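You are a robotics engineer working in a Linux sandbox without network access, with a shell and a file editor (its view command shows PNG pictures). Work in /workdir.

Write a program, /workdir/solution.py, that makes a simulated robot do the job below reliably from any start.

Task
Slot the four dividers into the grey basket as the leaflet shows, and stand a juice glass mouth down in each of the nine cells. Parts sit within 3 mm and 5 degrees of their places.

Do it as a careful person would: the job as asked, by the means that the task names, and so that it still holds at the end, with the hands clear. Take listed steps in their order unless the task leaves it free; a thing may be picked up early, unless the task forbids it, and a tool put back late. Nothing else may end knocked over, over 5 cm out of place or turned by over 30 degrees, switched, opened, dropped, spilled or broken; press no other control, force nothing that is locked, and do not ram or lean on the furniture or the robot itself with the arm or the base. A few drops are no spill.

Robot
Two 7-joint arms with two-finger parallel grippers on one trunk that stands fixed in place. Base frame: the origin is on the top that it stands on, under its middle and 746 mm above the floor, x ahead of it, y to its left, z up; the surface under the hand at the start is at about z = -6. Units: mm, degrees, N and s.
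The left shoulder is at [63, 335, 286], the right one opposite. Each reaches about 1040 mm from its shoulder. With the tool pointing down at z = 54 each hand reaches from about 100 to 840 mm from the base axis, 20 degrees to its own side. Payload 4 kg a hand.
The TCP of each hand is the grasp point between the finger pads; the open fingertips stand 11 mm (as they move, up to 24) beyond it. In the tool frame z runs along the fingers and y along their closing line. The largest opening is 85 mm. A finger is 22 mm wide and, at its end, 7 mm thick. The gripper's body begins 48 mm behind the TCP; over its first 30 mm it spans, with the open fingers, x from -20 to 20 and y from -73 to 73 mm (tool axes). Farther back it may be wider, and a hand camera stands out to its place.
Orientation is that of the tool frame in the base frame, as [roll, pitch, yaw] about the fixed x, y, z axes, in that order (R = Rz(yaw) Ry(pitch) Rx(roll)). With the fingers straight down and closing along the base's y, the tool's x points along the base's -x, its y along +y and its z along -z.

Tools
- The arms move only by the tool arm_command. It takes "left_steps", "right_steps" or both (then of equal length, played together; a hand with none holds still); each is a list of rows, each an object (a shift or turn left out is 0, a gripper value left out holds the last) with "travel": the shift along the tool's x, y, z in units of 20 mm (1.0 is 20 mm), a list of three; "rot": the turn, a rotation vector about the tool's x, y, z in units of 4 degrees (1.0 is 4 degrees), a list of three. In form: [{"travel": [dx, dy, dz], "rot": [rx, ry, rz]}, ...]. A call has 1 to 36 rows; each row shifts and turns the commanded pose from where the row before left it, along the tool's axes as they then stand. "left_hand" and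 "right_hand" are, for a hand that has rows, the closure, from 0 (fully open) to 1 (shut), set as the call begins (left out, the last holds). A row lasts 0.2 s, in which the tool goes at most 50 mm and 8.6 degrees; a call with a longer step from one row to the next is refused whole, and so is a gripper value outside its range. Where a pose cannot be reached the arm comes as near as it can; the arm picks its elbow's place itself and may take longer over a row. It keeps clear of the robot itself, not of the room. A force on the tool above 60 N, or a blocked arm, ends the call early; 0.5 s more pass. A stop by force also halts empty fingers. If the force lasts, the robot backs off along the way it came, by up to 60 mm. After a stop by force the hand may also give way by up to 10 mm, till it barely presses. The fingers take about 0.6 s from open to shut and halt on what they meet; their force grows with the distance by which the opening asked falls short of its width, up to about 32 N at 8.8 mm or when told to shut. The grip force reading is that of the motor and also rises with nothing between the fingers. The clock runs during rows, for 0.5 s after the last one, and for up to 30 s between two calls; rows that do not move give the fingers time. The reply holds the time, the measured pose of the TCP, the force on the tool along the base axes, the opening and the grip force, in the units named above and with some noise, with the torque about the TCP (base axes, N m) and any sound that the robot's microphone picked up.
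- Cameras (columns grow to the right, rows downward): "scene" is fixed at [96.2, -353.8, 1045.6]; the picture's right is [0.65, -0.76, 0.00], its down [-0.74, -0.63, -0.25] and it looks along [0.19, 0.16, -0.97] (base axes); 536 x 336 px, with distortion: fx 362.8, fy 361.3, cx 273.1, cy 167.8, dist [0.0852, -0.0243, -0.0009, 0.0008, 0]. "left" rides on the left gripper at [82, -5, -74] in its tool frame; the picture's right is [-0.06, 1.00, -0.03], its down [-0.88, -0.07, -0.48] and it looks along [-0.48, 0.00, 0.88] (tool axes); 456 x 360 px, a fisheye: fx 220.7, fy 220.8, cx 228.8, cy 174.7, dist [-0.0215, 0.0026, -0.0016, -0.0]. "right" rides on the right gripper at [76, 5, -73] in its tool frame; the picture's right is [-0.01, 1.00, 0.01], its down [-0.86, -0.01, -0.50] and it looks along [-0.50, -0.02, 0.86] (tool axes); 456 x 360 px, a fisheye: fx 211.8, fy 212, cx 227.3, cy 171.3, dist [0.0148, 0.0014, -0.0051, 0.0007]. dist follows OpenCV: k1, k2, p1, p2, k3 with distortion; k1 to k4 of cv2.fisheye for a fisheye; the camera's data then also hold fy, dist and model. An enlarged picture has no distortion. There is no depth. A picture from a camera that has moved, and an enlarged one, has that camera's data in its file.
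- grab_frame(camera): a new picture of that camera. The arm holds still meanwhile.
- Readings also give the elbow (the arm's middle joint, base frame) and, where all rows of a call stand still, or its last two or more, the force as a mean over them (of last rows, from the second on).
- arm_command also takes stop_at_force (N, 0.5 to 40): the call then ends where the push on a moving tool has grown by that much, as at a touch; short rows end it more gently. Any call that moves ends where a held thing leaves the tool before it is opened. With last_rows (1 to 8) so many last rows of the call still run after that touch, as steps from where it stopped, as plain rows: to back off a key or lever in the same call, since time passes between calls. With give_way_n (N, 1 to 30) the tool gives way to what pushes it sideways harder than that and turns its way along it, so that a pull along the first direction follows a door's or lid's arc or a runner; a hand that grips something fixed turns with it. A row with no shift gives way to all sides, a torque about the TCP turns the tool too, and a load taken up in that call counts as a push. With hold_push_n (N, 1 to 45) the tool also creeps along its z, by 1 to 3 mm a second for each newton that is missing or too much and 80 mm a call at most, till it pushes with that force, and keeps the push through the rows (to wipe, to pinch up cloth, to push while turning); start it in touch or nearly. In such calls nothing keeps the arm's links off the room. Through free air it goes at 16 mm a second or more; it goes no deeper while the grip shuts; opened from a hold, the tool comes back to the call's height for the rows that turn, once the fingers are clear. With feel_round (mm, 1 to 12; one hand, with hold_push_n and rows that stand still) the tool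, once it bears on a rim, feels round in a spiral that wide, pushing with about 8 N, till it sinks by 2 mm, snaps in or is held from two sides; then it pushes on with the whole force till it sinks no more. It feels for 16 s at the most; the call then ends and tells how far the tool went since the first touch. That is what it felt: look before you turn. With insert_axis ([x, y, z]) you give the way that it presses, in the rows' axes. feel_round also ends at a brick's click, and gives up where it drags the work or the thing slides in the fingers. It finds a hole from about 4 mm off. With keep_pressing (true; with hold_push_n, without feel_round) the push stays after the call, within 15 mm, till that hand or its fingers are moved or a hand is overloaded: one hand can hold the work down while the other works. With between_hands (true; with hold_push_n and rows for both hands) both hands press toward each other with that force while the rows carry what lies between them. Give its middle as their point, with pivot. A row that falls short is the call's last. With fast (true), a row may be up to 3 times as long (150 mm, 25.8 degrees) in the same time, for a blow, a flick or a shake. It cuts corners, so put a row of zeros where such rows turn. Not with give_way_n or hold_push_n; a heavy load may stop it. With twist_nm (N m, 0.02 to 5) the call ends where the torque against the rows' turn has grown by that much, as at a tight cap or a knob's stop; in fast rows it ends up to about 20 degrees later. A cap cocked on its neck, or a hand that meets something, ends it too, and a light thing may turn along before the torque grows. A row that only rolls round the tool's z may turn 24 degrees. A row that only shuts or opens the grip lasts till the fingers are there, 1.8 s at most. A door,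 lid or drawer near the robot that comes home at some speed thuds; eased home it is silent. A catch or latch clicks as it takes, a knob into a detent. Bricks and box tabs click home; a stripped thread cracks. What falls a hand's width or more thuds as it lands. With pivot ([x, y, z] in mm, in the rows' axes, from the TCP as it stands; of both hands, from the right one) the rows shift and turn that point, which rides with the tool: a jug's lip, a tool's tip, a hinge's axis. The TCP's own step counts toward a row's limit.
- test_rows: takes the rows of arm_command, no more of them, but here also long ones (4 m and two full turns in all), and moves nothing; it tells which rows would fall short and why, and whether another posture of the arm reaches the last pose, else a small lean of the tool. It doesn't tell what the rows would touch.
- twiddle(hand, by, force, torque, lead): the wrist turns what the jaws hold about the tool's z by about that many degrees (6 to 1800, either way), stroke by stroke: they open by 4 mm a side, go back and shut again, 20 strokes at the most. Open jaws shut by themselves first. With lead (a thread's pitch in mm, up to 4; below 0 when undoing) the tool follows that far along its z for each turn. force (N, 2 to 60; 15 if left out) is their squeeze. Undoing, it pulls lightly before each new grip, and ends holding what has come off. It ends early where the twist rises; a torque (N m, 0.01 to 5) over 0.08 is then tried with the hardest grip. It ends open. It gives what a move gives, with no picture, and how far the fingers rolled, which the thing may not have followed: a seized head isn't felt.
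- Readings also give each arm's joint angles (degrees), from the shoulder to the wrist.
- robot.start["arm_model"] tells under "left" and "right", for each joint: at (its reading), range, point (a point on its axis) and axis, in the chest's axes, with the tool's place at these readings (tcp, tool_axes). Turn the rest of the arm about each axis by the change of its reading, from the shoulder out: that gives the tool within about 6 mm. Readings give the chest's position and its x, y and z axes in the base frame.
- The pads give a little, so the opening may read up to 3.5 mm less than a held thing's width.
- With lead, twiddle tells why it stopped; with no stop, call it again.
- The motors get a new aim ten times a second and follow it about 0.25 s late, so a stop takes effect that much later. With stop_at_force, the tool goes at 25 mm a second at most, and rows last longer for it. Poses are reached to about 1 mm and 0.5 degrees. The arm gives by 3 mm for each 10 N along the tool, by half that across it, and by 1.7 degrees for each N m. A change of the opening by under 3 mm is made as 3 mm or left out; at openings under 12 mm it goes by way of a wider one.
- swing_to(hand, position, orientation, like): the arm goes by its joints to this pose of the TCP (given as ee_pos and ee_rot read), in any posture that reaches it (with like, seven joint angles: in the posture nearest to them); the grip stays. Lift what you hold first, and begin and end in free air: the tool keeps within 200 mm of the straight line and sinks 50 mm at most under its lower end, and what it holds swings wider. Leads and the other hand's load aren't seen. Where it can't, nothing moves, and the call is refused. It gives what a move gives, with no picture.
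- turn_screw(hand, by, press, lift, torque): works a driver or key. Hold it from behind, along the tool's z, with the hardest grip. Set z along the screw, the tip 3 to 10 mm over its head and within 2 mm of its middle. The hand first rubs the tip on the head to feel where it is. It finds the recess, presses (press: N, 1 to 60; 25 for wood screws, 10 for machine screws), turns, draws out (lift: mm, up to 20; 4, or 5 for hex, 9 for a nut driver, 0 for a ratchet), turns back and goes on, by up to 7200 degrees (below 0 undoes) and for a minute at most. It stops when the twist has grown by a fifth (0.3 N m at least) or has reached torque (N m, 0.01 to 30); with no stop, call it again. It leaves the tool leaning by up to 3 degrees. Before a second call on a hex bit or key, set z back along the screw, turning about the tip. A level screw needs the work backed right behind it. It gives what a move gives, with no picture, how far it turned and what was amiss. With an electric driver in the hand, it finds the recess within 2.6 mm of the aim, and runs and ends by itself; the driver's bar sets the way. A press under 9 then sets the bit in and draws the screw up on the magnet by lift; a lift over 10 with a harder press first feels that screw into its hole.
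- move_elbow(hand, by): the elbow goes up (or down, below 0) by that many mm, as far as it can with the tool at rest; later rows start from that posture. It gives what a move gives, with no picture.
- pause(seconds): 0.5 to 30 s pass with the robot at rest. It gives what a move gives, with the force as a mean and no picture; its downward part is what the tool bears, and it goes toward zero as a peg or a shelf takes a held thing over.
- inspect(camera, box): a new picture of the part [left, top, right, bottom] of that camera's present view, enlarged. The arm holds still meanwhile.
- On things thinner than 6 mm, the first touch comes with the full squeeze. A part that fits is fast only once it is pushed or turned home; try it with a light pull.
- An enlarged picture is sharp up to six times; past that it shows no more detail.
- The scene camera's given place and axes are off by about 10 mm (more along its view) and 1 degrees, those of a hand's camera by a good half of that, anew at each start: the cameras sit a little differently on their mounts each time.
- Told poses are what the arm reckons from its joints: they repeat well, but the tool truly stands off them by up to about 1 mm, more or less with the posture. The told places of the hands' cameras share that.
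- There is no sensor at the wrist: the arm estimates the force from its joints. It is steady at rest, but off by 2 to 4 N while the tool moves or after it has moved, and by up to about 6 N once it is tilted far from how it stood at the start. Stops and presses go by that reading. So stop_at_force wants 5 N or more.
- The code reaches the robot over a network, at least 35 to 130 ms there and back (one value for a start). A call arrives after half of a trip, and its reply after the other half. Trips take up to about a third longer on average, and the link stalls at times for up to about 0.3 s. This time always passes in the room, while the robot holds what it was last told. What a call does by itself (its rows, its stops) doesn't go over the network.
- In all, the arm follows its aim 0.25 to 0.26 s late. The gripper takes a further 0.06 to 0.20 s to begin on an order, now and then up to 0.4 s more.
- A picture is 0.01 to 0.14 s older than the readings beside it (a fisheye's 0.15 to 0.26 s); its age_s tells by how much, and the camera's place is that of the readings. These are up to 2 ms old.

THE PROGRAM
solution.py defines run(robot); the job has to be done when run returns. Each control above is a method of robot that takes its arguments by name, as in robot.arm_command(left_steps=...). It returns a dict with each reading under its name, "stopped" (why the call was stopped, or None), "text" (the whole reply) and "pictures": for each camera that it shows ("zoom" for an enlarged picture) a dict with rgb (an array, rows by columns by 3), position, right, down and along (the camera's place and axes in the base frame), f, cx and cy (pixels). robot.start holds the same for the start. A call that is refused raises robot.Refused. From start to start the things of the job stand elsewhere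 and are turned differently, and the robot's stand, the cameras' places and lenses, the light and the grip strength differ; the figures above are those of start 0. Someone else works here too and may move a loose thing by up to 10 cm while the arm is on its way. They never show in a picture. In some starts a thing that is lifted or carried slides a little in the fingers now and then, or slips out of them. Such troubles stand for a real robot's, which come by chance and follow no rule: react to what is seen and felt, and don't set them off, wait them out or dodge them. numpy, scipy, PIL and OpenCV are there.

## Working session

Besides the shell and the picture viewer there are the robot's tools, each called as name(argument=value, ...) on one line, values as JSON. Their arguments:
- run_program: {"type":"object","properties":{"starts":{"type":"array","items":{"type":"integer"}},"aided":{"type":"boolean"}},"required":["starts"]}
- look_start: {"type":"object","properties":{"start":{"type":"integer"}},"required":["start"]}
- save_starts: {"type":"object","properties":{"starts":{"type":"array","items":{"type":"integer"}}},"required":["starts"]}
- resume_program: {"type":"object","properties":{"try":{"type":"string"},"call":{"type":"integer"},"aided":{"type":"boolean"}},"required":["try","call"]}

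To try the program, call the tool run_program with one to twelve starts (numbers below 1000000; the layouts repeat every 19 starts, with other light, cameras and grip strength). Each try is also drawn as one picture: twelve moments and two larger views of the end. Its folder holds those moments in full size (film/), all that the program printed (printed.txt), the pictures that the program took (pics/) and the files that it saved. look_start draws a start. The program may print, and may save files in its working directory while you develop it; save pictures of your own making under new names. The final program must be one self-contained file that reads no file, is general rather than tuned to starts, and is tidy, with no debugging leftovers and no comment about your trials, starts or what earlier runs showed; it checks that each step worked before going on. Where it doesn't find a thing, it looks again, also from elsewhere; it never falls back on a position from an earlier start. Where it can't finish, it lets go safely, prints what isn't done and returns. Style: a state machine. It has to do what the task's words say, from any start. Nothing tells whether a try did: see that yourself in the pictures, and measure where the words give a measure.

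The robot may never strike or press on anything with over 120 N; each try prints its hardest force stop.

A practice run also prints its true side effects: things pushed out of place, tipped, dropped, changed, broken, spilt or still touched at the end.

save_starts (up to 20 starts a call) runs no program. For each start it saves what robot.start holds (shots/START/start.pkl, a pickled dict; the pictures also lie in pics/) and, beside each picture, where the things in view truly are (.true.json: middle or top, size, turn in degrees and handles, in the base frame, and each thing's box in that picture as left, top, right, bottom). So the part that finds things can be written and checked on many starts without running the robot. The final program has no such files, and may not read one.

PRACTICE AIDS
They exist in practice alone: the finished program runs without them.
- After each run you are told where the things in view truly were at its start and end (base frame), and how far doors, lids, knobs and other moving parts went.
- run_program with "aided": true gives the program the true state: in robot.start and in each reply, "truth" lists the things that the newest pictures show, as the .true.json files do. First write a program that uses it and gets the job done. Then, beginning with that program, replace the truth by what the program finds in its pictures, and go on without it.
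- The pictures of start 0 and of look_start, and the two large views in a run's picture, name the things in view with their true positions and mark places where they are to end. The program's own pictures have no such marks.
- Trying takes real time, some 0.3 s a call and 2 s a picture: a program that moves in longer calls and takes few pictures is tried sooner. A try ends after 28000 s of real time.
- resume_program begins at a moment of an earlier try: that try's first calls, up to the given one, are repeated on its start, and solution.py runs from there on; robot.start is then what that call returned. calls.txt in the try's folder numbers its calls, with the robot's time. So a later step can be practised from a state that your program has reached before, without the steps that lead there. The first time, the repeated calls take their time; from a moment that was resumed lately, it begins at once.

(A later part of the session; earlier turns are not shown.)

View /workdir/m_scene.png

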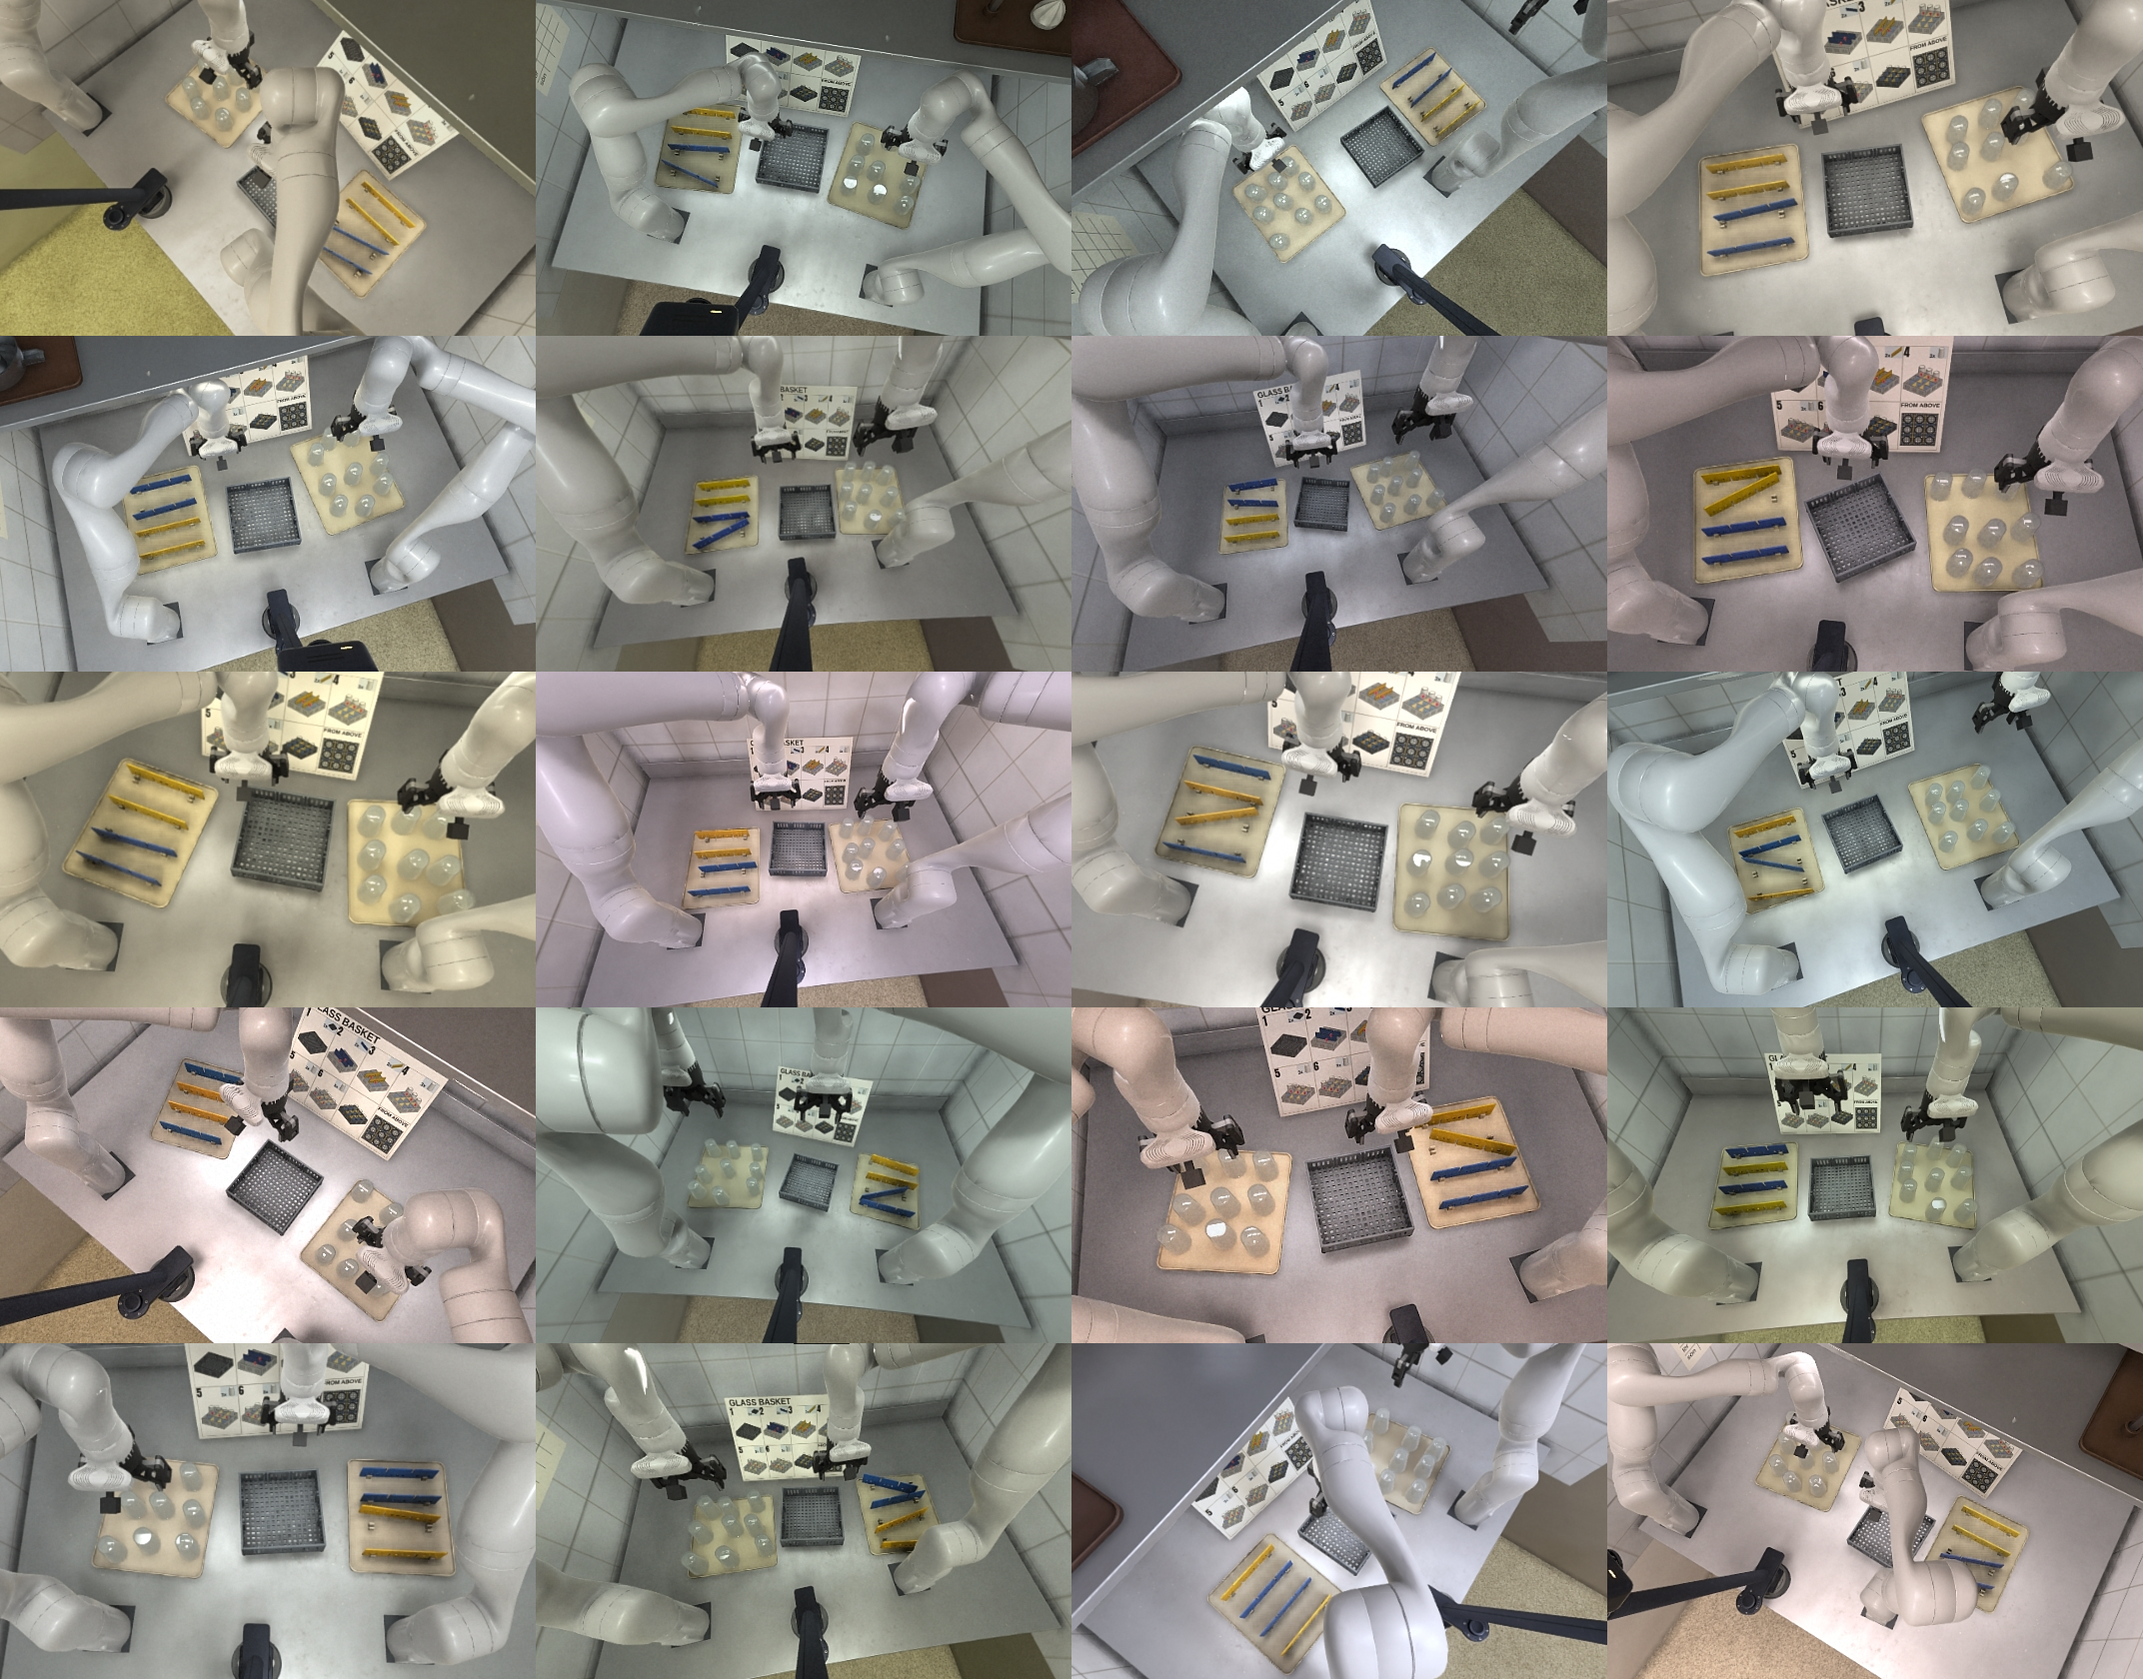

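```bash
cd /workdir; cat > solution.py <<'E'
import numpy as np
def run(robot):
    r=robot.inspect(camera='scene',box=[180,0,360,130]); print(r['text']); print({k:(v if k!='rgb' else v.shape) for k,v in r['pictures']['zoom'].items()})
    r=robot.inspect(camera='scene',box=[205,135,315,245])
    print({k:(v if k!='rgb' else v.shape) for k,v in r['pictures']['zoom'].items()})
    r=robot.inspect(camera='scene',box=[85,135,215,280])
    r=robot.inspect(camera='scene',box=[315,85,470,225])
    r=robot.arm_command(left_steps=[{'travel':[2,1,-1]}]*5)
    print(r['text']); print(r.keys(), r['pictures'].keys())
    r=robot.inspect(camera='scene',box=[160,0,370,130])
    r=robot.arm_command(left_steps=[{'rot':[0,-2,0]}]*5)
    print(r['text'])
    r=robot.grab_frame(camera='left')
    print(r['text'])
    r=robot.inspect(camera='left',box=[110,60,350,260])
    print({k:(v if k!='rgb' else v.shape) for k,v in r['pictures']['zoom'].items()})
    print(r.get('truth'))
E
```

```text
(no output)
```

run_program(starts=[3], aided=true)

```text
start 3: the program ran to its end; ended at 4 s after 9 calls; force stops 0; side effects: none; picture: runs/002_start3/film.png
truly, at the start (base frame, mm): glass basket middle [354.0, -45.0, 18.0], turned -94.0 degrees; long divider middle [276.0, 223.0, 19.0], turned 88.0 degrees; long divider middle [357.0, 206.0, 19.0], turned 92.0 degrees; cross divider middle [408.0, 219.0, 19.0], turned 88.0 degrees; cross divider middle [474.0, 217.0, 19.0], turned 88.0 degrees; juice glass middle [453.0, -284.0, 35.0], turned -109.0 degrees; juice glass middle [479.0, -372.0, 35.0], turned -131.0 degrees; juice glass middle [490.0, -454.0, 35.0], turned -42.0 degrees; juice glass middle [388.0, -269.0, 35.0], turned -71.0 degrees; juice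 glass middle [396.0, -353.0, 35.0], turned 91.0 degrees; juice glass middle [425.0, -429.0, 35.0], turned 80.0 degrees; juice glass middle [275.0, -274.0, 35.0], turned -4.0 degrees; juice glass middle [294.0, -352.0, 35.0], turned 44.0 degrees; juice glass middle [298.0, -476.0, 35.0], turned 134.0 degrees; glass basket leaflet middle [668.0, -105.0, 123.0], turned -83.0 degrees; divider tray middle [375.0, 220.0, 2.0], turned -92.0 degrees
truly, at the end (base frame, mm): glass basket middle [354.0, -45.0, 18.0], turned -94.0 degrees; long divider middle [276.0, 223.0, 19.0], turned 88.0 degrees; long divider middle [357.0, 206.0, 19.0], turned 92.0 degrees; cross divider middle [408.0, 219.0, 19.0], turned 88.0 degrees; cross divider middle [474.0, 217.0, 19.0], turned 88.0 degrees; juice glass middle [453.0, -284.0, 35.0], turned -109.0 degrees; juice glass middle [479.0, -372.0, 35.0], turned -131.0 degrees; juice glass middle [490.0, -454.0, 35.0], turned -42.0 degrees; juice glass middle [388.0, -269.0, 35.0], turned -71.0 degrees; juice glass middle [396.0, -353.0, 35.0], turned 91.0 degrees; juice glass middle [425.0, -429.0, 35.0], turned 80.0 degrees; juice glass middle [275.0, -274.0, 35.0], turned -4.0 degrees; juice glass middle [294.0, -352.0, 35.0], turned 44.0 degrees; juice glass middle [298.0, -476.0, 35.0], turned 134.0 degrees; draining tray middle [395.0, -364.0, -1.0], turned -83.0 degrees; divider tray middle [375.0, 220.0, 2.0], turned -92.0 degrees
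aken
{'position': array([144.6, 118.7, 322.6]), 'right': array([0.0189, 0.9997, 0.0157]), 'down': array([ 0.4597, -0.0227,  0.8877]), 'along': array([ 0.8878, -0.0096, -0.46  ]), 'f': 290.9, 'cx': 233.8, 'cy': 258.2, 'age_s': 0.176, 'rgb': (456, 456, 3)}
[{'name': 'glass basket', 'centre': [354.0, -45.0, 18.0], 'size': [189.0, 189.0, 51.0], 'yaw': -94.0, 'tilt': 0, 'foot_top_z': [-7.0, 44.0]}, {'name': 'long divider', 'centre': [276.0, 223.0, 19.0], 'size': [178.0, 3.0, 45.0], 'yaw': 88.0, 'tilt': 0, 'foot_top_z': [-4.0, 42.0]}, {'name': 'long divider', 'centre': [357.0, 206.0, 19.0], 'size': [178.0, 3.0, 45.0], 'yaw': 92.0, 'tilt': 0, 'foot_top_z': [-4.0, 42.0]}, {'name': 'cross divider', 'centre': [408.0, 219.0, 19.0], 'size': [178.0, 3.0, 45.0], 'yaw': 88.0, 'tilt': 0, 'foot_top_z': [-4.0, 42.0]}, {'name': 'cross divider', 'centre': [474.0, 217.0, 19.0], 'size': [178.0, 3.0, 45.0], 'yaw': 88.0, 'tilt': 0, 'foot_top_z': [-4.0, 42.0]}, {'name': 'juice glass', 'centre': [453.0, -284.0, 35.0], 'size': [49.0, 49.0, 76.0], 'yaw': -109.0, 'tilt': 180, 'foot_top_z': [-3.0, 73.0]}, {'name': 'juice glass', 'centre': [479.0, -372.0, 35.0], 'size': [49.0, 49.0, 76.0], 'yaw': -131.0, 'tilt': 180, 'foot_top_z': [-3.0, 73.0]}, {'name': 'juice glass', 'centre': [490.0, -454.0, 35.0], 'size': [49.0, 49.0, 76.0], 'yaw': -42.0, 'tilt': 180, 'foot_top_z': [-3.0, 73.0]}, {'name': 'juice glass', 'centre': [388.0, -269.0, 35.0], 'size': [49.0, 49.0, 76.0], 'yaw': -71.0, 'tilt': 180, 'foot_top_z': [-3.0, 73.0]}, {'name': 'juice glass', 'centre': [396.0, -353.0, 35.0], 'size': [49.0, 49.0, 76.0], 'yaw': 91.0, 'tilt': 180, 'foot_top_z': [-3.0, 73.0]}, {'name': 'juice glass', 'centre': [425.0, -429.0, 35.0], 'size': [49.0, 49.0, 76.0], 'yaw': 80.0, 'tilt': 180, 'foot_top_z': [-3.0, 73.0]}, {'name':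 'juice glass', 'centre': [275.0, -274.0, 35.0], 'size': [49.0, 49.0, 76.0], 'yaw': -4.0, 'tilt': 180, 'foot_top_z': [-3.0, 73.0]}, {'name': 'juice glass', 'centre': [294.0, -352.0, 35.0], 'size': [49.0, 49.0, 76.0], 'yaw': 44.0, 'tilt': 180, 'foot_top_z': [-3.0, 73.0]}, {'name': 'juice glass', 'centre': [298.0, -476.0, 35.0], 'size': [49.0, 49.0, 76.0], 'yaw': 134.0, 'tilt': 180, 'foot_top_z': [-3.0, 73.0]}, {'name': 'draining tray', 'centre': [395.0, -364.0, -1.0], 'size': [278.0, 291.0, 13.0], 'yaw': -83.0, 'tilt': 0, 'foot_top_z': [-7.0, 6.0]}, {'name': 'divider tray', 'centre': [375.0, 220.0, 2.0], 'size': [236.0, 283.0, 19.0], 'yaw': -92.0, 'tilt': 0, 'foot_top_z': [-7.0, 12.0]}]
```

```bash
cd /workdir; ls -R runs/002_start3; cut -c1-400 runs/002_start3/printed.txt | head -120; cat runs/002_start3/calls.txt | cut -c1-200
```

```text
runs/002_start3:
calls.txt
film
film.png
pics
printed.txt
solution.py

runs/002_start3/film:
00_0s.png
01_0s.png
02_0s.png
03_0s.png
04_0s.png
05_0s.png
06_4s.png
07_4s.png
08_4s.png
09_4s.png
10_4s.png
11_4s.png

runs/002_start3/pics:
000_left.json
000_left.png
000_right.json
000_right.png
000_scene.json
000_scene.png
001_zoom.json
001_zoom.png
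002_zoom.json
002_zoom.png
003_zoom.json
003_zoom.png
004_zoom.json
004_zoom.png
006_zoom.json
006_zoom.png
008_left.json
008_left.png
009_zoom.json
009_zoom.png
2.57 times; it has an f, cx and cy of its own
{'position': array([  14.2,  -44.8, 1007.7]), 'right': array([-0.1893, -0.9819,  0.    ]), 'down': array([-0.9092,  0.1752, -0.3777]), 'along': array([ 0.3709, -0.0715, -0.9259]), 'f': 1164.3, 'cx': 293.4, 'cy': 420.2, 'age_s': 0.038, 'rgb': (332, 536, 3)}
{'position': array([  14.2,  -44.8, 1007.7]), 'right': array([-0.1893, -0.9819,  0.    ]), 'down': array([-0.9092,  0.1752, -0.3777]), 'along': array([ 0.3709, -0.0715, -0.9259]), 'f': 1366.8, 'cx': 328.1, 'cy': 88.9, 'age_s': 0.032, 'rgb': (332, 536, 3)}
time: 2.0
left_ee_pos: [259.4, 113.9, 318.0]
left_ee_rot: [-179.9, 0.1, 180.0]
left_ft_force: [0.1, 0.8, -0.1]
left_ft_torque: [0.01, 0.06, -0.16]
left_grip_width: 85.2
left_grip_force: 0.1
left_joint angles: [49.0, -1.6, 1.9, 106.1, 0.1, 75.3, 132.9]
left_elbow: [56.9, 342.1, 705.9]
right_ee_pos: [298.6, -350.1, 305.1]
right_ee_rot: [179.8, 0.0, 179.9]
right_ft_force: [0.0, -0.1, -0.1]
right_ft_torque: [0.0, 0.02, 0.01]
right_grip_width: 85.2
right_grip_force: 0.1
right_joint angles: [94.4, -38.0, 55.2, 116.0, 30.3, 88.2, 133.2]
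right_elbow: [88.0, -584.1, 619.9]
left joints allow a turn about the tool's z of: [40.0, -300.0]
chest position: [-0.0, -0.1, 285.7]
chest axes: [[1.0, 0.0001, 0.0], [-0.0001, 1.0, 0.0], [0.0, 0.0, 1.0]]
dict_keys(['stopped', 'text', 'time', 'left_ee_pos', 'left_ee_rot', 'left_ft_force', 'left_ft_torque', 'left_grip_width', 'left_grip_force', 'left_joint angles', 'left_elbow', 'right_ee_pos', 'right_ee_rot', 'right_ft_force', 'right_ft_torque', 'right_grip_width', 'right_grip_force', 'right_joint angles', 'right_elbow', "left joints allow a turn about the tool's z of", 'chest position', 'chest axe
time: 3.6
left_ee_pos: [259.8, 113.5, 318.3]
left_ee_rot: [-179.8, 40.0, -179.8]
left_ft_force: [0.4, 0.0, -0.1]
left_ft_torque: [0.15, 0.23, -0.04]
left_grip_width: 85.2
left_grip_force: 0.2
left_joint angles: [48.5, -9.6, -34.0, 125.4, 39.2, 62.8, 78.9]
left_elbow: [15.8, 390.1, 699.9]
right_ee_pos: [298.6, -350.1, 305.1]
right_ee_rot: [179.8, 0.0, 179.9]
right_ft_force: [-0.1, -0.1, 0.1]
right_ft_torque: [0.0, 0.01, 0.0]
right_grip_width: 85.2
right_grip_force: 0.1
right_joint angles: [94.4, -38.0, 55.3, 115.9, 30.3, 88.2, 133.2]
right_elbow: [88.0, -583.9, 621.0]
left joints allow a turn about the tool's z of: [100.0, -360.0]
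chest position: [-0.0, -0.1, 285.7]
chest axes: [[1.0, 0.0, 0.0], [0.0, 1.0, 0.0], [0.0, 0.0, 1.0]]
taken
{'position': array([144.6, 118.7, 322.6]), 'right': array([0.0189, 0.9997, 0.0157]), 'down': array([ 0.4597, -0.0227,  0.8877]), 'along': array([ 0.8878, -0.0096, -0.46  ]), 'f': 290.9, 'cx': 233.8, 'cy': 258.2, 'age_s': 0.176, 'rgb': (456, 456, 3)}
[{'name': 'glass basket', 'centre': [354.0, -45.0, 18.0], 'size': [189.0, 189.0, 51.0], 'yaw': -94.0, 'tilt': 0, 'foot_top_z': [-7.0, 44.0]}, {'name': 'long divider', 'centre': [276.0, 223.0, 19.0], 'size': [178.0, 3.0, 45.0], 'yaw': 88.0, 'tilt': 0, 'foot_top_z': [-4.0, 42.0]}, {'name': 'long divider', 'centre': [357.0, 206.0, 19.0], 'size': [178.0, 3.0, 45.0], 'yaw': 92.0, 'tilt': 0, 'foot_top_z
1 0.1 s inspect
2 0.1 s inspect
3 0.2 s inspect
4 0.2 s inspect
5 2.0 s arm_command
6 2.0 s inspect
7 3.6 s arm_command
8 3.7 s grab_frame
9 3.8 s inspect
```

View /workdir/runs/002_start3/film.png

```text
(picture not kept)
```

```bash
cd /workdir; cat > mont.py <<'E'
import sys
from PIL import Image
def mont(files,out,cols=2,scale=1.0):
    ims=[Image.open(f).convert('RGB') if isinstance(f,str) else Image.fromarray(f) for f in files]
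    ims=[im.resize((int(im.width*scale),int(im.height*scale)),Image.LANCZOS) for im in ims]
    w=max(i.width for i in ims);h=max(i.height for i in ims)
    rows=(len(ims)+cols-1)//cols
    M=Image.new('RGB',(w*cols,h*rows))
    for i,im in enumerate(ims): M.paste(im,((i%cols)*w,(i//cols)*h))
    M.save(out)
if __name__=='__main__':
    mont(sys.argv[4:],sys.argv[1],int(sys.argv[2]),float(sys.argv[3]))
E
python3 mont.py v.png 2 1.7 runs/002_start3/pics/00{2,3,4,6}_zoom.png
```

```text
(no output)
```

View /workdir/v.png

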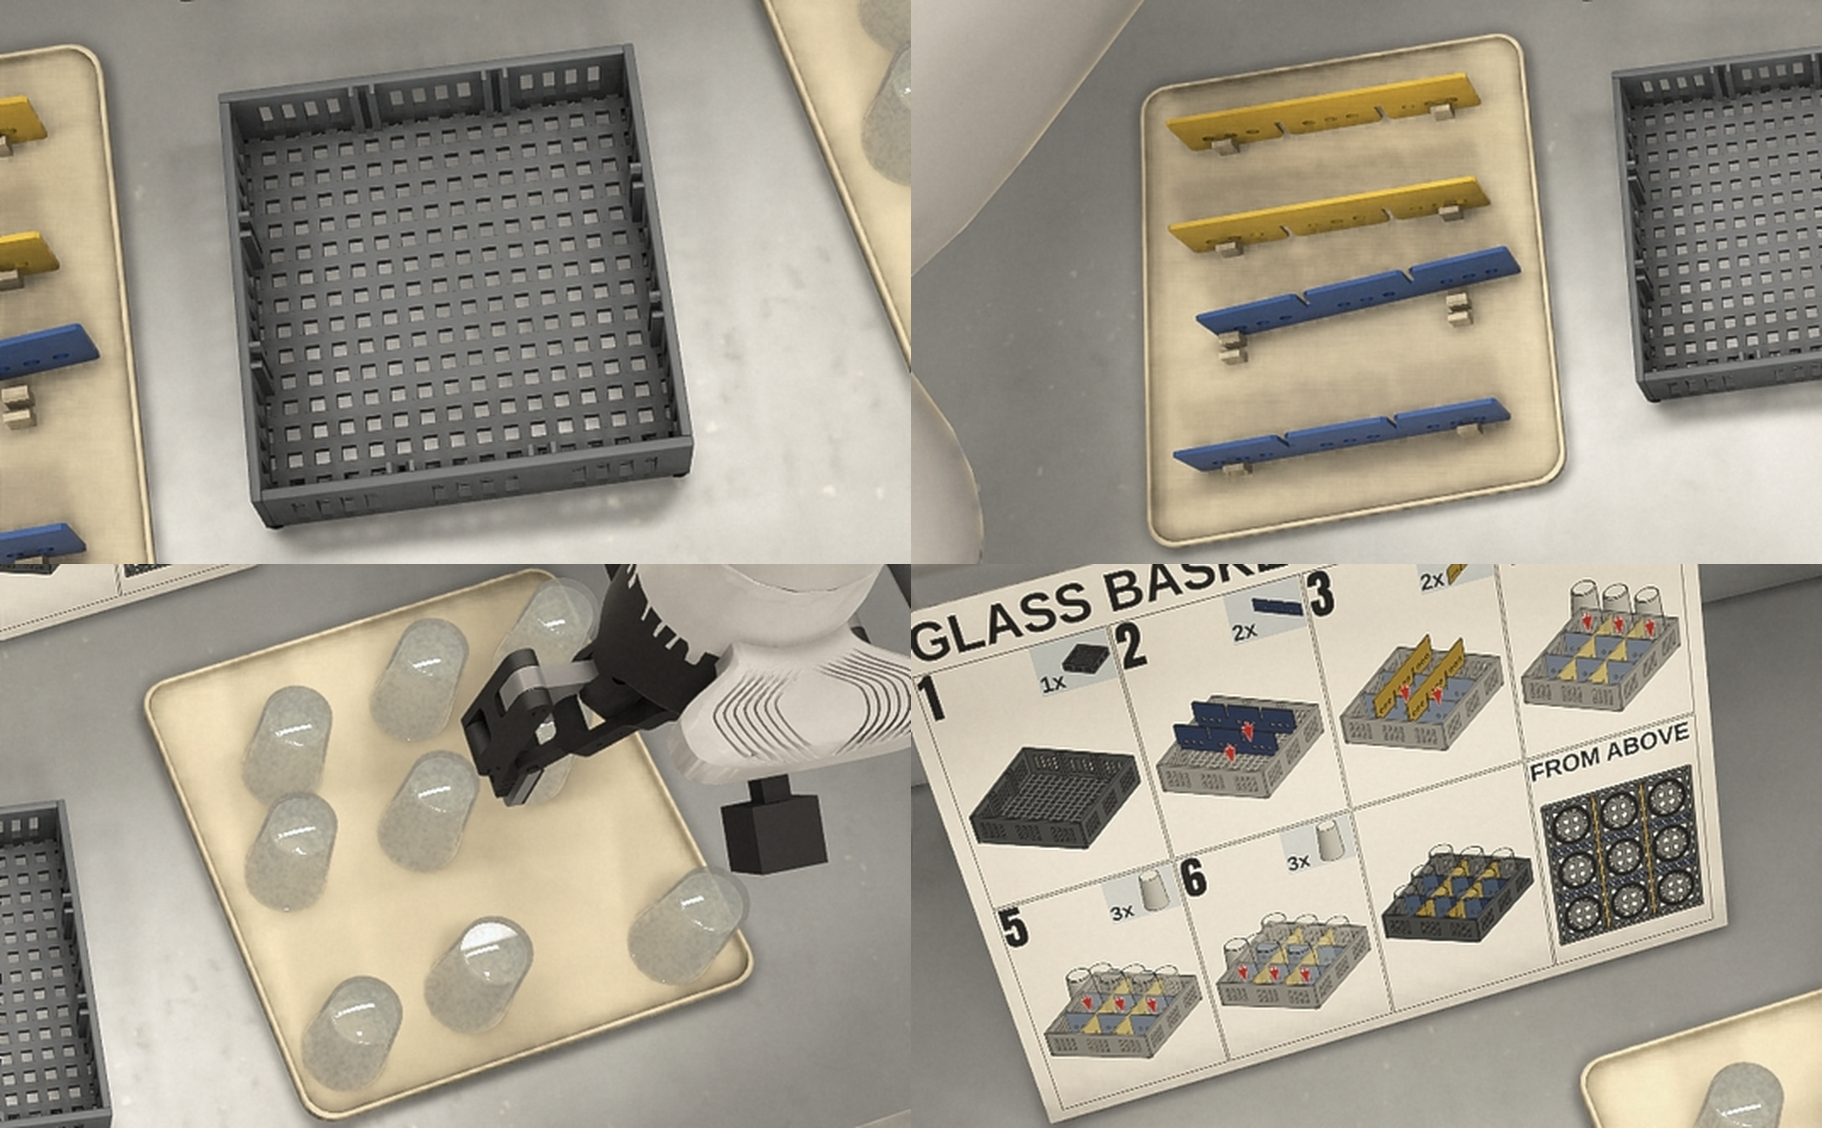

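```bash
cd /workdir; mkdir -p dev; cat > dev/xlib.py <<'E'
import numpy as np, pickle
from scipy.spatial.transform import Rotation as Rot
def down(yaw,tilt=0.0):
    return (Rot.from_euler('xyz',[180,0,yaw],degrees=True)*Rot.from_euler('y',tilt,degrees=True)).as_matrix()
class Arm:
    def __init__(s,robot,side):
        s.robot=robot;s.side=side;s.take(robot.start); s.yaw=s.r[side+'_ee_rot'][2]%360
    def take(s,r):
        s.r=r;s.p=np.array(r[s.side+'_ee_pos']);s.R=Rot.from_euler('xyz',r[s.side+'_ee_rot'],degrees=True).as_matrix()
        s.f=np.array(r[s.side+'_ft_force']);s.w=r[s.side+'_grip_width']
    def rows(s,p,R,step=40,turn=8):
        p=np.array(p,float)
        rv=Rot.from_matrix(s.R.T@R).as_rotvec()
        n=int(max(1,np.ceil(np.linalg.norm(p-s.p)/step),np.ceil(np.degrees(np.linalg.norm(rv))/turn)))
        out=[]
        for i in range(n):
            Ri=s.R@Rot.from_rotvec(rv*i/n).as_matrix()
            out.append({'travel':(Ri.T@(p-s.p)/n/20).tolist(),'rot':(np.degrees(rv)/n/4).tolist()})
        return out
    def go(s,p,R=None,step=40,turn=8,still=0,**kw):
        R=s.R if R is None else R
        rows=s.rows(p,R,step,turn)+[{}]*still
        for i in range(0,len(rows),36):
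            s.take(s.robot.arm_command(**{s.side+'_steps':rows[i:i+36]},**kw))
            if s.r['stopped']: break
        print(s.side,'go',np.round(p,1),'err',np.round(s.p-p,2),np.round(Rot.from_matrix(s.R@R.T).as_rotvec(degrees=True),2),'F',s.f,s.r[s.side+'_ft_torque'],'w',s.w,s.r['stopped'],'t',s.r['time'],s.r.get(s.side+" joints allow a turn about the tool's z of"))
        return s.r
    def grip(s,w,n=1):
        s.take(s.robot.arm_command(**{s.side+'_steps':[{}]*n,s.side+'_hand':float(np.clip(1-w/85,0,1))}))
        print(s.side,'grip',w,'->',s.w,s.r[s.side+'_grip_force'],'p',s.p,'F',s.f,s.r[s.side+'_ft_torque'],s.r['time'])
def things(r,name): return [t for t in r['truth'] if t['name']==name]
E
cat > dev/e1.py <<'E'
def run(robot):
    L=Arm(robot,'left');R=Arm(robot,'right')
    b=things(robot.start,'glass basket')[0];c=np.array(b['centre'])
    L.go([c[0],c[1],200],down(180))
    robot.grab_frame(camera='left')
    L.go([c[0]+10,c[1],110],down(180))
    robot.grab_frame(camera='left')
    robot.inspect(camera='left',box=[130,100,330,260])
    L.go([c[0]+60,c[1]+28,80],down(176))
    robot.grab_frame(camera='left')
    robot.inspect(camera='left',box=[170,130,290,250])
    L.go([c[0]+140,c[1]+22,80],down(176))
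    robot.grab_frame(camera='left')
    robot.inspect(camera='left',box=[180,60,280,160])
    L.go([c[0]+35,c[1]+60,80],down(266))
    robot.grab_frame(camera='left')
    robot.inspect(camera='left',box=[170,130,290,250])
    L.go([c[0]+40,c[1]+140,80],down(266))
    robot.grab_frame(camera='left')
    robot.inspect(camera='left',box=[180,60,280,160])
    L.go([230,223,100],down(180))
    robot.grab_frame(camera='left')
    robot.inspect(camera='left',box=[120,90,340,260])
    L.go([450,223,100],down(180))
    robot.grab_frame(camera='left')
    robot.inspect(camera='left',box=[120,90,340,260])
    for k in range(3): L.go([450,223,100],down(180))
    L.go([400,-80,330],down(180))
    L.go([480,-90,280],down(180,-35))
    robot.grab_frame(camera='left')
    robot.inspect(camera='left',box=[60,30,400,330])
    L.go([350,100,250],down(180))
    R.go([350,-100,250],down(180))
    R.go([350,-100,250],down(200))
    for w in [70,55,40,20,10,0]:
        L.grip(w)
        robot.grab_frame(camera='left')
E
cat dev/xlib.py dev/e1.py > solution.py
```

```text
(no output)
```

run_program(starts=[3], aided=true)

```text
start 3: the program ran to its end; ended at 34 s after 45 calls; force stops 0; side effects: none; picture: runs/003_start3/film.png
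truly, at the start (base frame, mm): glass basket middle [354.0, -45.0, 18.0], turned -94.0 degrees; long divider middle [276.0, 223.0, 19.0], turned 88.0 degrees; long divider middle [357.0, 206.0, 19.0], turned 92.0 degrees; cross divider middle [408.0, 219.0, 19.0], turned 88.0 degrees; cross divider middle [474.0, 217.0, 19.0], turned 88.0 degrees; juice glass middle [453.0, -284.0, 35.0], turned -109.0 degrees; juice glass middle [479.0, -372.0, 35.0], turned -131.0 degrees; juice glass middle [490.0, -454.0, 35.0], turned -42.0 degrees; juice glass middle [388.0, -269.0, 35.0], turned -71.0 degrees; juice glass middle [396.0, -353.0, 35.0], turned 91.0 degrees; juice glass middle [425.0, -429.0, 35.0], turned 80.0 degrees; juice glass middle [275.0, -274.0, 35.0], turned -4.0 degrees; juice glass middle [294.0, -352.0, 35.0], turned 44.0 degrees; juice glass middle [298.0, -476.0, 35.0], turned 134.0 degrees; glass basket leaflet middle [668.0, -105.0, 123.0], turned -83.0 degrees; divider tray middle [375.0, 220.0, 2.0], turned -92.0 degrees
truly, at the end (base frame, mm): glass basket middle [354.0, -45.0, 18.0], turned -94.0 degrees; long divider middle [276.0, 223.0, 19.0], turned 88.0 degrees; long divider middle [357.0, 206.0, 19.0], turned 92.0 degrees; cross divider middle [408.0, 219.0, 19.0], turned 88.0 degrees; cross divider middle [474.0, 217.0, 19.0], turned 88.0 degrees; juice glass middle [453.0, -284.0, 35.0], turned -109.0 degrees; juice glass middle [479.0, -372.0, 35.0], turned -131.0 degrees; juice glass middle [490.0, -454.0, 35.0], turned -42.0 degrees; juice glass middle [388.0, -269.0, 35.0], turned -71.0 degrees; juice glass middle [396.0, -353.0, 35.0], turned 91.0 degrees; juice glass middle [425.0, -429.0, 35.0], turned 80.0 degrees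; juice glass middle [275.0, -274.0, 35.0], turned -4.0 degrees; juice glass middle [294.0, -352.0, 35.0], turned 44.0 degrees; juice glass middle [298.0, -476.0, 35.0], turned 134.0 degrees; divider tray middle [375.0, 220.0, 2.0], turned -92.0 degrees; glass basket leaflet middle [668.0, -105.0, 123.0], turned -83.0 degrees
7 [100.0, -360.0]
left go [414. -17.  80.] err [0.4 0.6 0.3] [ 0.01  0.1  -0.1 ] F [ 0.7 -0.1  1.1] [0.07, 0.22, 0.01] w 85.2 None t 3.8 [80.0, -360.0]
left go [494. -23.  80.] err [0.5 0.4 0.7] [ 0.11  0.19 -0.1 ] F [0.6 0.2 2.1] [-0.15, 0.08, -0.03] w 85.2 None t 4.9 [70.0, -360.0]
left go [389.  15.  80.] err [-0.7 -0.5 -1.3] [-0.31 -0.18  0.2 ] F [0.3 0.6 0.9] [0.06, 0.01, -0.15] w 85.2 None t 8.1 [180.0, -280.0]
left go [394.  95.  80.] err [0.3 0.3 0.6] [-0.01 -0.2   0.1 ] F [0.7 0.7 0.5] [-0.02, 0.05, -0.05] w 85.2 None t 9.3 [180.0, -300.0]
left go [230 223 100] err [ 0.3 -0.2  0.9] [ 0.2  0.2 -0.3] F [ 2.1 -0.2 -0.2] [0.27, 0.31, -0.13] w 85.2 None t 13.7 [140.0, -300.0]
left go [450 223 100] err [-0.1  0.8  0.1] [-0.1  0.3  0.3] F [0.6 0.  1.3] [-0.05, 0.11, -0.05] w 85.2 None t 15.6 [70.0, -360.0]
left go [450 223 100] err [-0.8 -0.4 -0.2] [-0.1 -0.4 -0.3] F [0.9 0.5 0.8] [-0.02, 0.2, -0.01] w 85.2 None t 16.5 [70.0, -360.0]
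left go [450 223 100] err [0.7 0.5 0.3] [0.  0.  0.3] F [0.8 0.1 0.4] [0.03, 0.13, -0.05] w 85.2 None t 17.3 [70.0, -360.0]
left go [450 223 100] err [-0.7  0.  -0.2] [-0.   0.  -0.3] F [ 0.9 -0.1 -0.2] [0.13, 0.19, -0.06] w 85.2 None t 18.0 [70.0, -360.0]
left go [400 -80 330] err [ 14.4 104.8 -85.7] [ 0.6  0.6 -0.2] F [0.5 0.6 1. ] [-0.03, 0.06, -0.12] w 85.2 stopped in row 8 (left hand): the arm was blocked; the commanded pose is now the measured one t 20.2 [90.0, -360.0]
left go [480 -90 280] err [ 1.3  1.7 -0.9] [0.25 0.2  0.47] F [ 0.5  1.6 -0.5] [-0.08, 0.27, -0.12] w 85.2 None t 21.7 [90.0, -350.0]
left go [350 100 250] err [ 0.6 -1.3 -0.2] [-0.2 -0.4 -0.2] F [0.6 0.9 0.7] [0.01, 0.06, -0.02] w 85.2 None t 23.6 [100.0, -320.0]
right go [ 350 -100  250] err [-0.5  0.3 -0.8] [-0.1  0.2 -0.1] F [-1.1 -0.4  1.1] [0.09, -0.34, 0.19] w 85.2 None t 25.8 [300.0, -100.0]
right go [ 350 -100  250] err [ 0.2 -1.2  0.9] [ 0.14 -0.38 -0.1 ] F [-0.1  0.3  1.8] [0.09, -0.08, 0.08] w 85.2 None t 27.0 [320.0, -80.0]
left grip 70 -> 70.4 0.1 p [350.2  99.5 249.9] F [0.5 0.8 0.4] [0.02, 0.03, -0.01] 28.0
left grip 55 -> 55.3 0.0 p [350.1  99.5 249.9] F [0.5 0.8 0.4] [0.02, 0.03, -0.01] 29.0
left grip 40 -> 40.5 0.0 p [350.1  99.5 249.9] F [0.5 0.8 0.4] [0.03, 0.04, -0.01] 30.2
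left grip 20 -> 20.4 0.1 p [350.1  99.5 249.9] F [0.5 0.7 0.4] [0.03, 0.03, -0.01] 31.5
left grip 10 -> 10.4 0.2 p [350.1  99.5 249.9] F [0.5 0.7 0.4] [0.03, 0.03, -0.01] 32.5
left grip 0 -> 0.0 28.2 p [350.1  99.5 249.9] F [0.5 0.7 0.4] [0.03, 0.03, -0.01] 33.5
```

View /workdir/runs/003_start3/film.png

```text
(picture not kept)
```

```bash
cd /workdir; ls runs/003_start3/pics/*.png; head -3 runs/003_start3/printed.txt; python3 mont.py v.png 3 1.4 $(ls runs/003_start3/pics/*zoom.png)
```

```text
runs/003_start3/pics/000_left.png
runs/003_start3/pics/000_right.png
runs/003_start3/pics/000_scene.png
runs/003_start3/pics/002_left.png
runs/003_start3/pics/004_left.png
runs/003_start3/pics/005_zoom.png
runs/003_start3/pics/007_left.png
runs/003_start3/pics/008_zoom.png
runs/003_start3/pics/010_left.png
runs/003_start3/pics/012_zoom.png
runs/003_start3/pics/014_left.png
runs/003_start3/pics/015_zoom.png
runs/003_start3/pics/017_left.png
runs/003_start3/pics/018_zoom.png
runs/003_start3/pics/021_left.png
runs/003_start3/pics/022_zoom.png
runs/003_start3/pics/024_left.png
runs/003_start3/pics/025_zoom.png
runs/003_start3/pics/032_left.png
runs/003_start3/pics/033_zoom.png
runs/003_start3/pics/039_left.png
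runs/003_start3/pics/041_left.png
runs/003_start3/pics/043_left.png
runs/003_start3/pics/046_left.png
runs/003_start3/pics/048_left.png
runs/003_start3/pics/050_left.png
left go [354. -45. 200.] err [-0.2 -0.3  0.6] [-0.  -0.1  0. ] F [0.3 0.  0.6] [0.13, 0.06, -0.04] w 85.2 None t 1.5 [100.0, -360.0]
left go [364. -45. 110.] err [-0.1 -0.5 -0.9] [0. 0. 0.] F [0.8 0.1 0.6] [0.08, 0.18, -0.01] w 85.2 None t 2.7 [100.0, -360.0]
left go [414. -17.  80.] err [0.4 0.6 0.3] [ 0.01  0.1  -0.1 ] F [ 0.7 -0.1  1.1] [0.07, 0.22, 0.01] w 85.2 None t 3.8 [80.0, -360.0]
```

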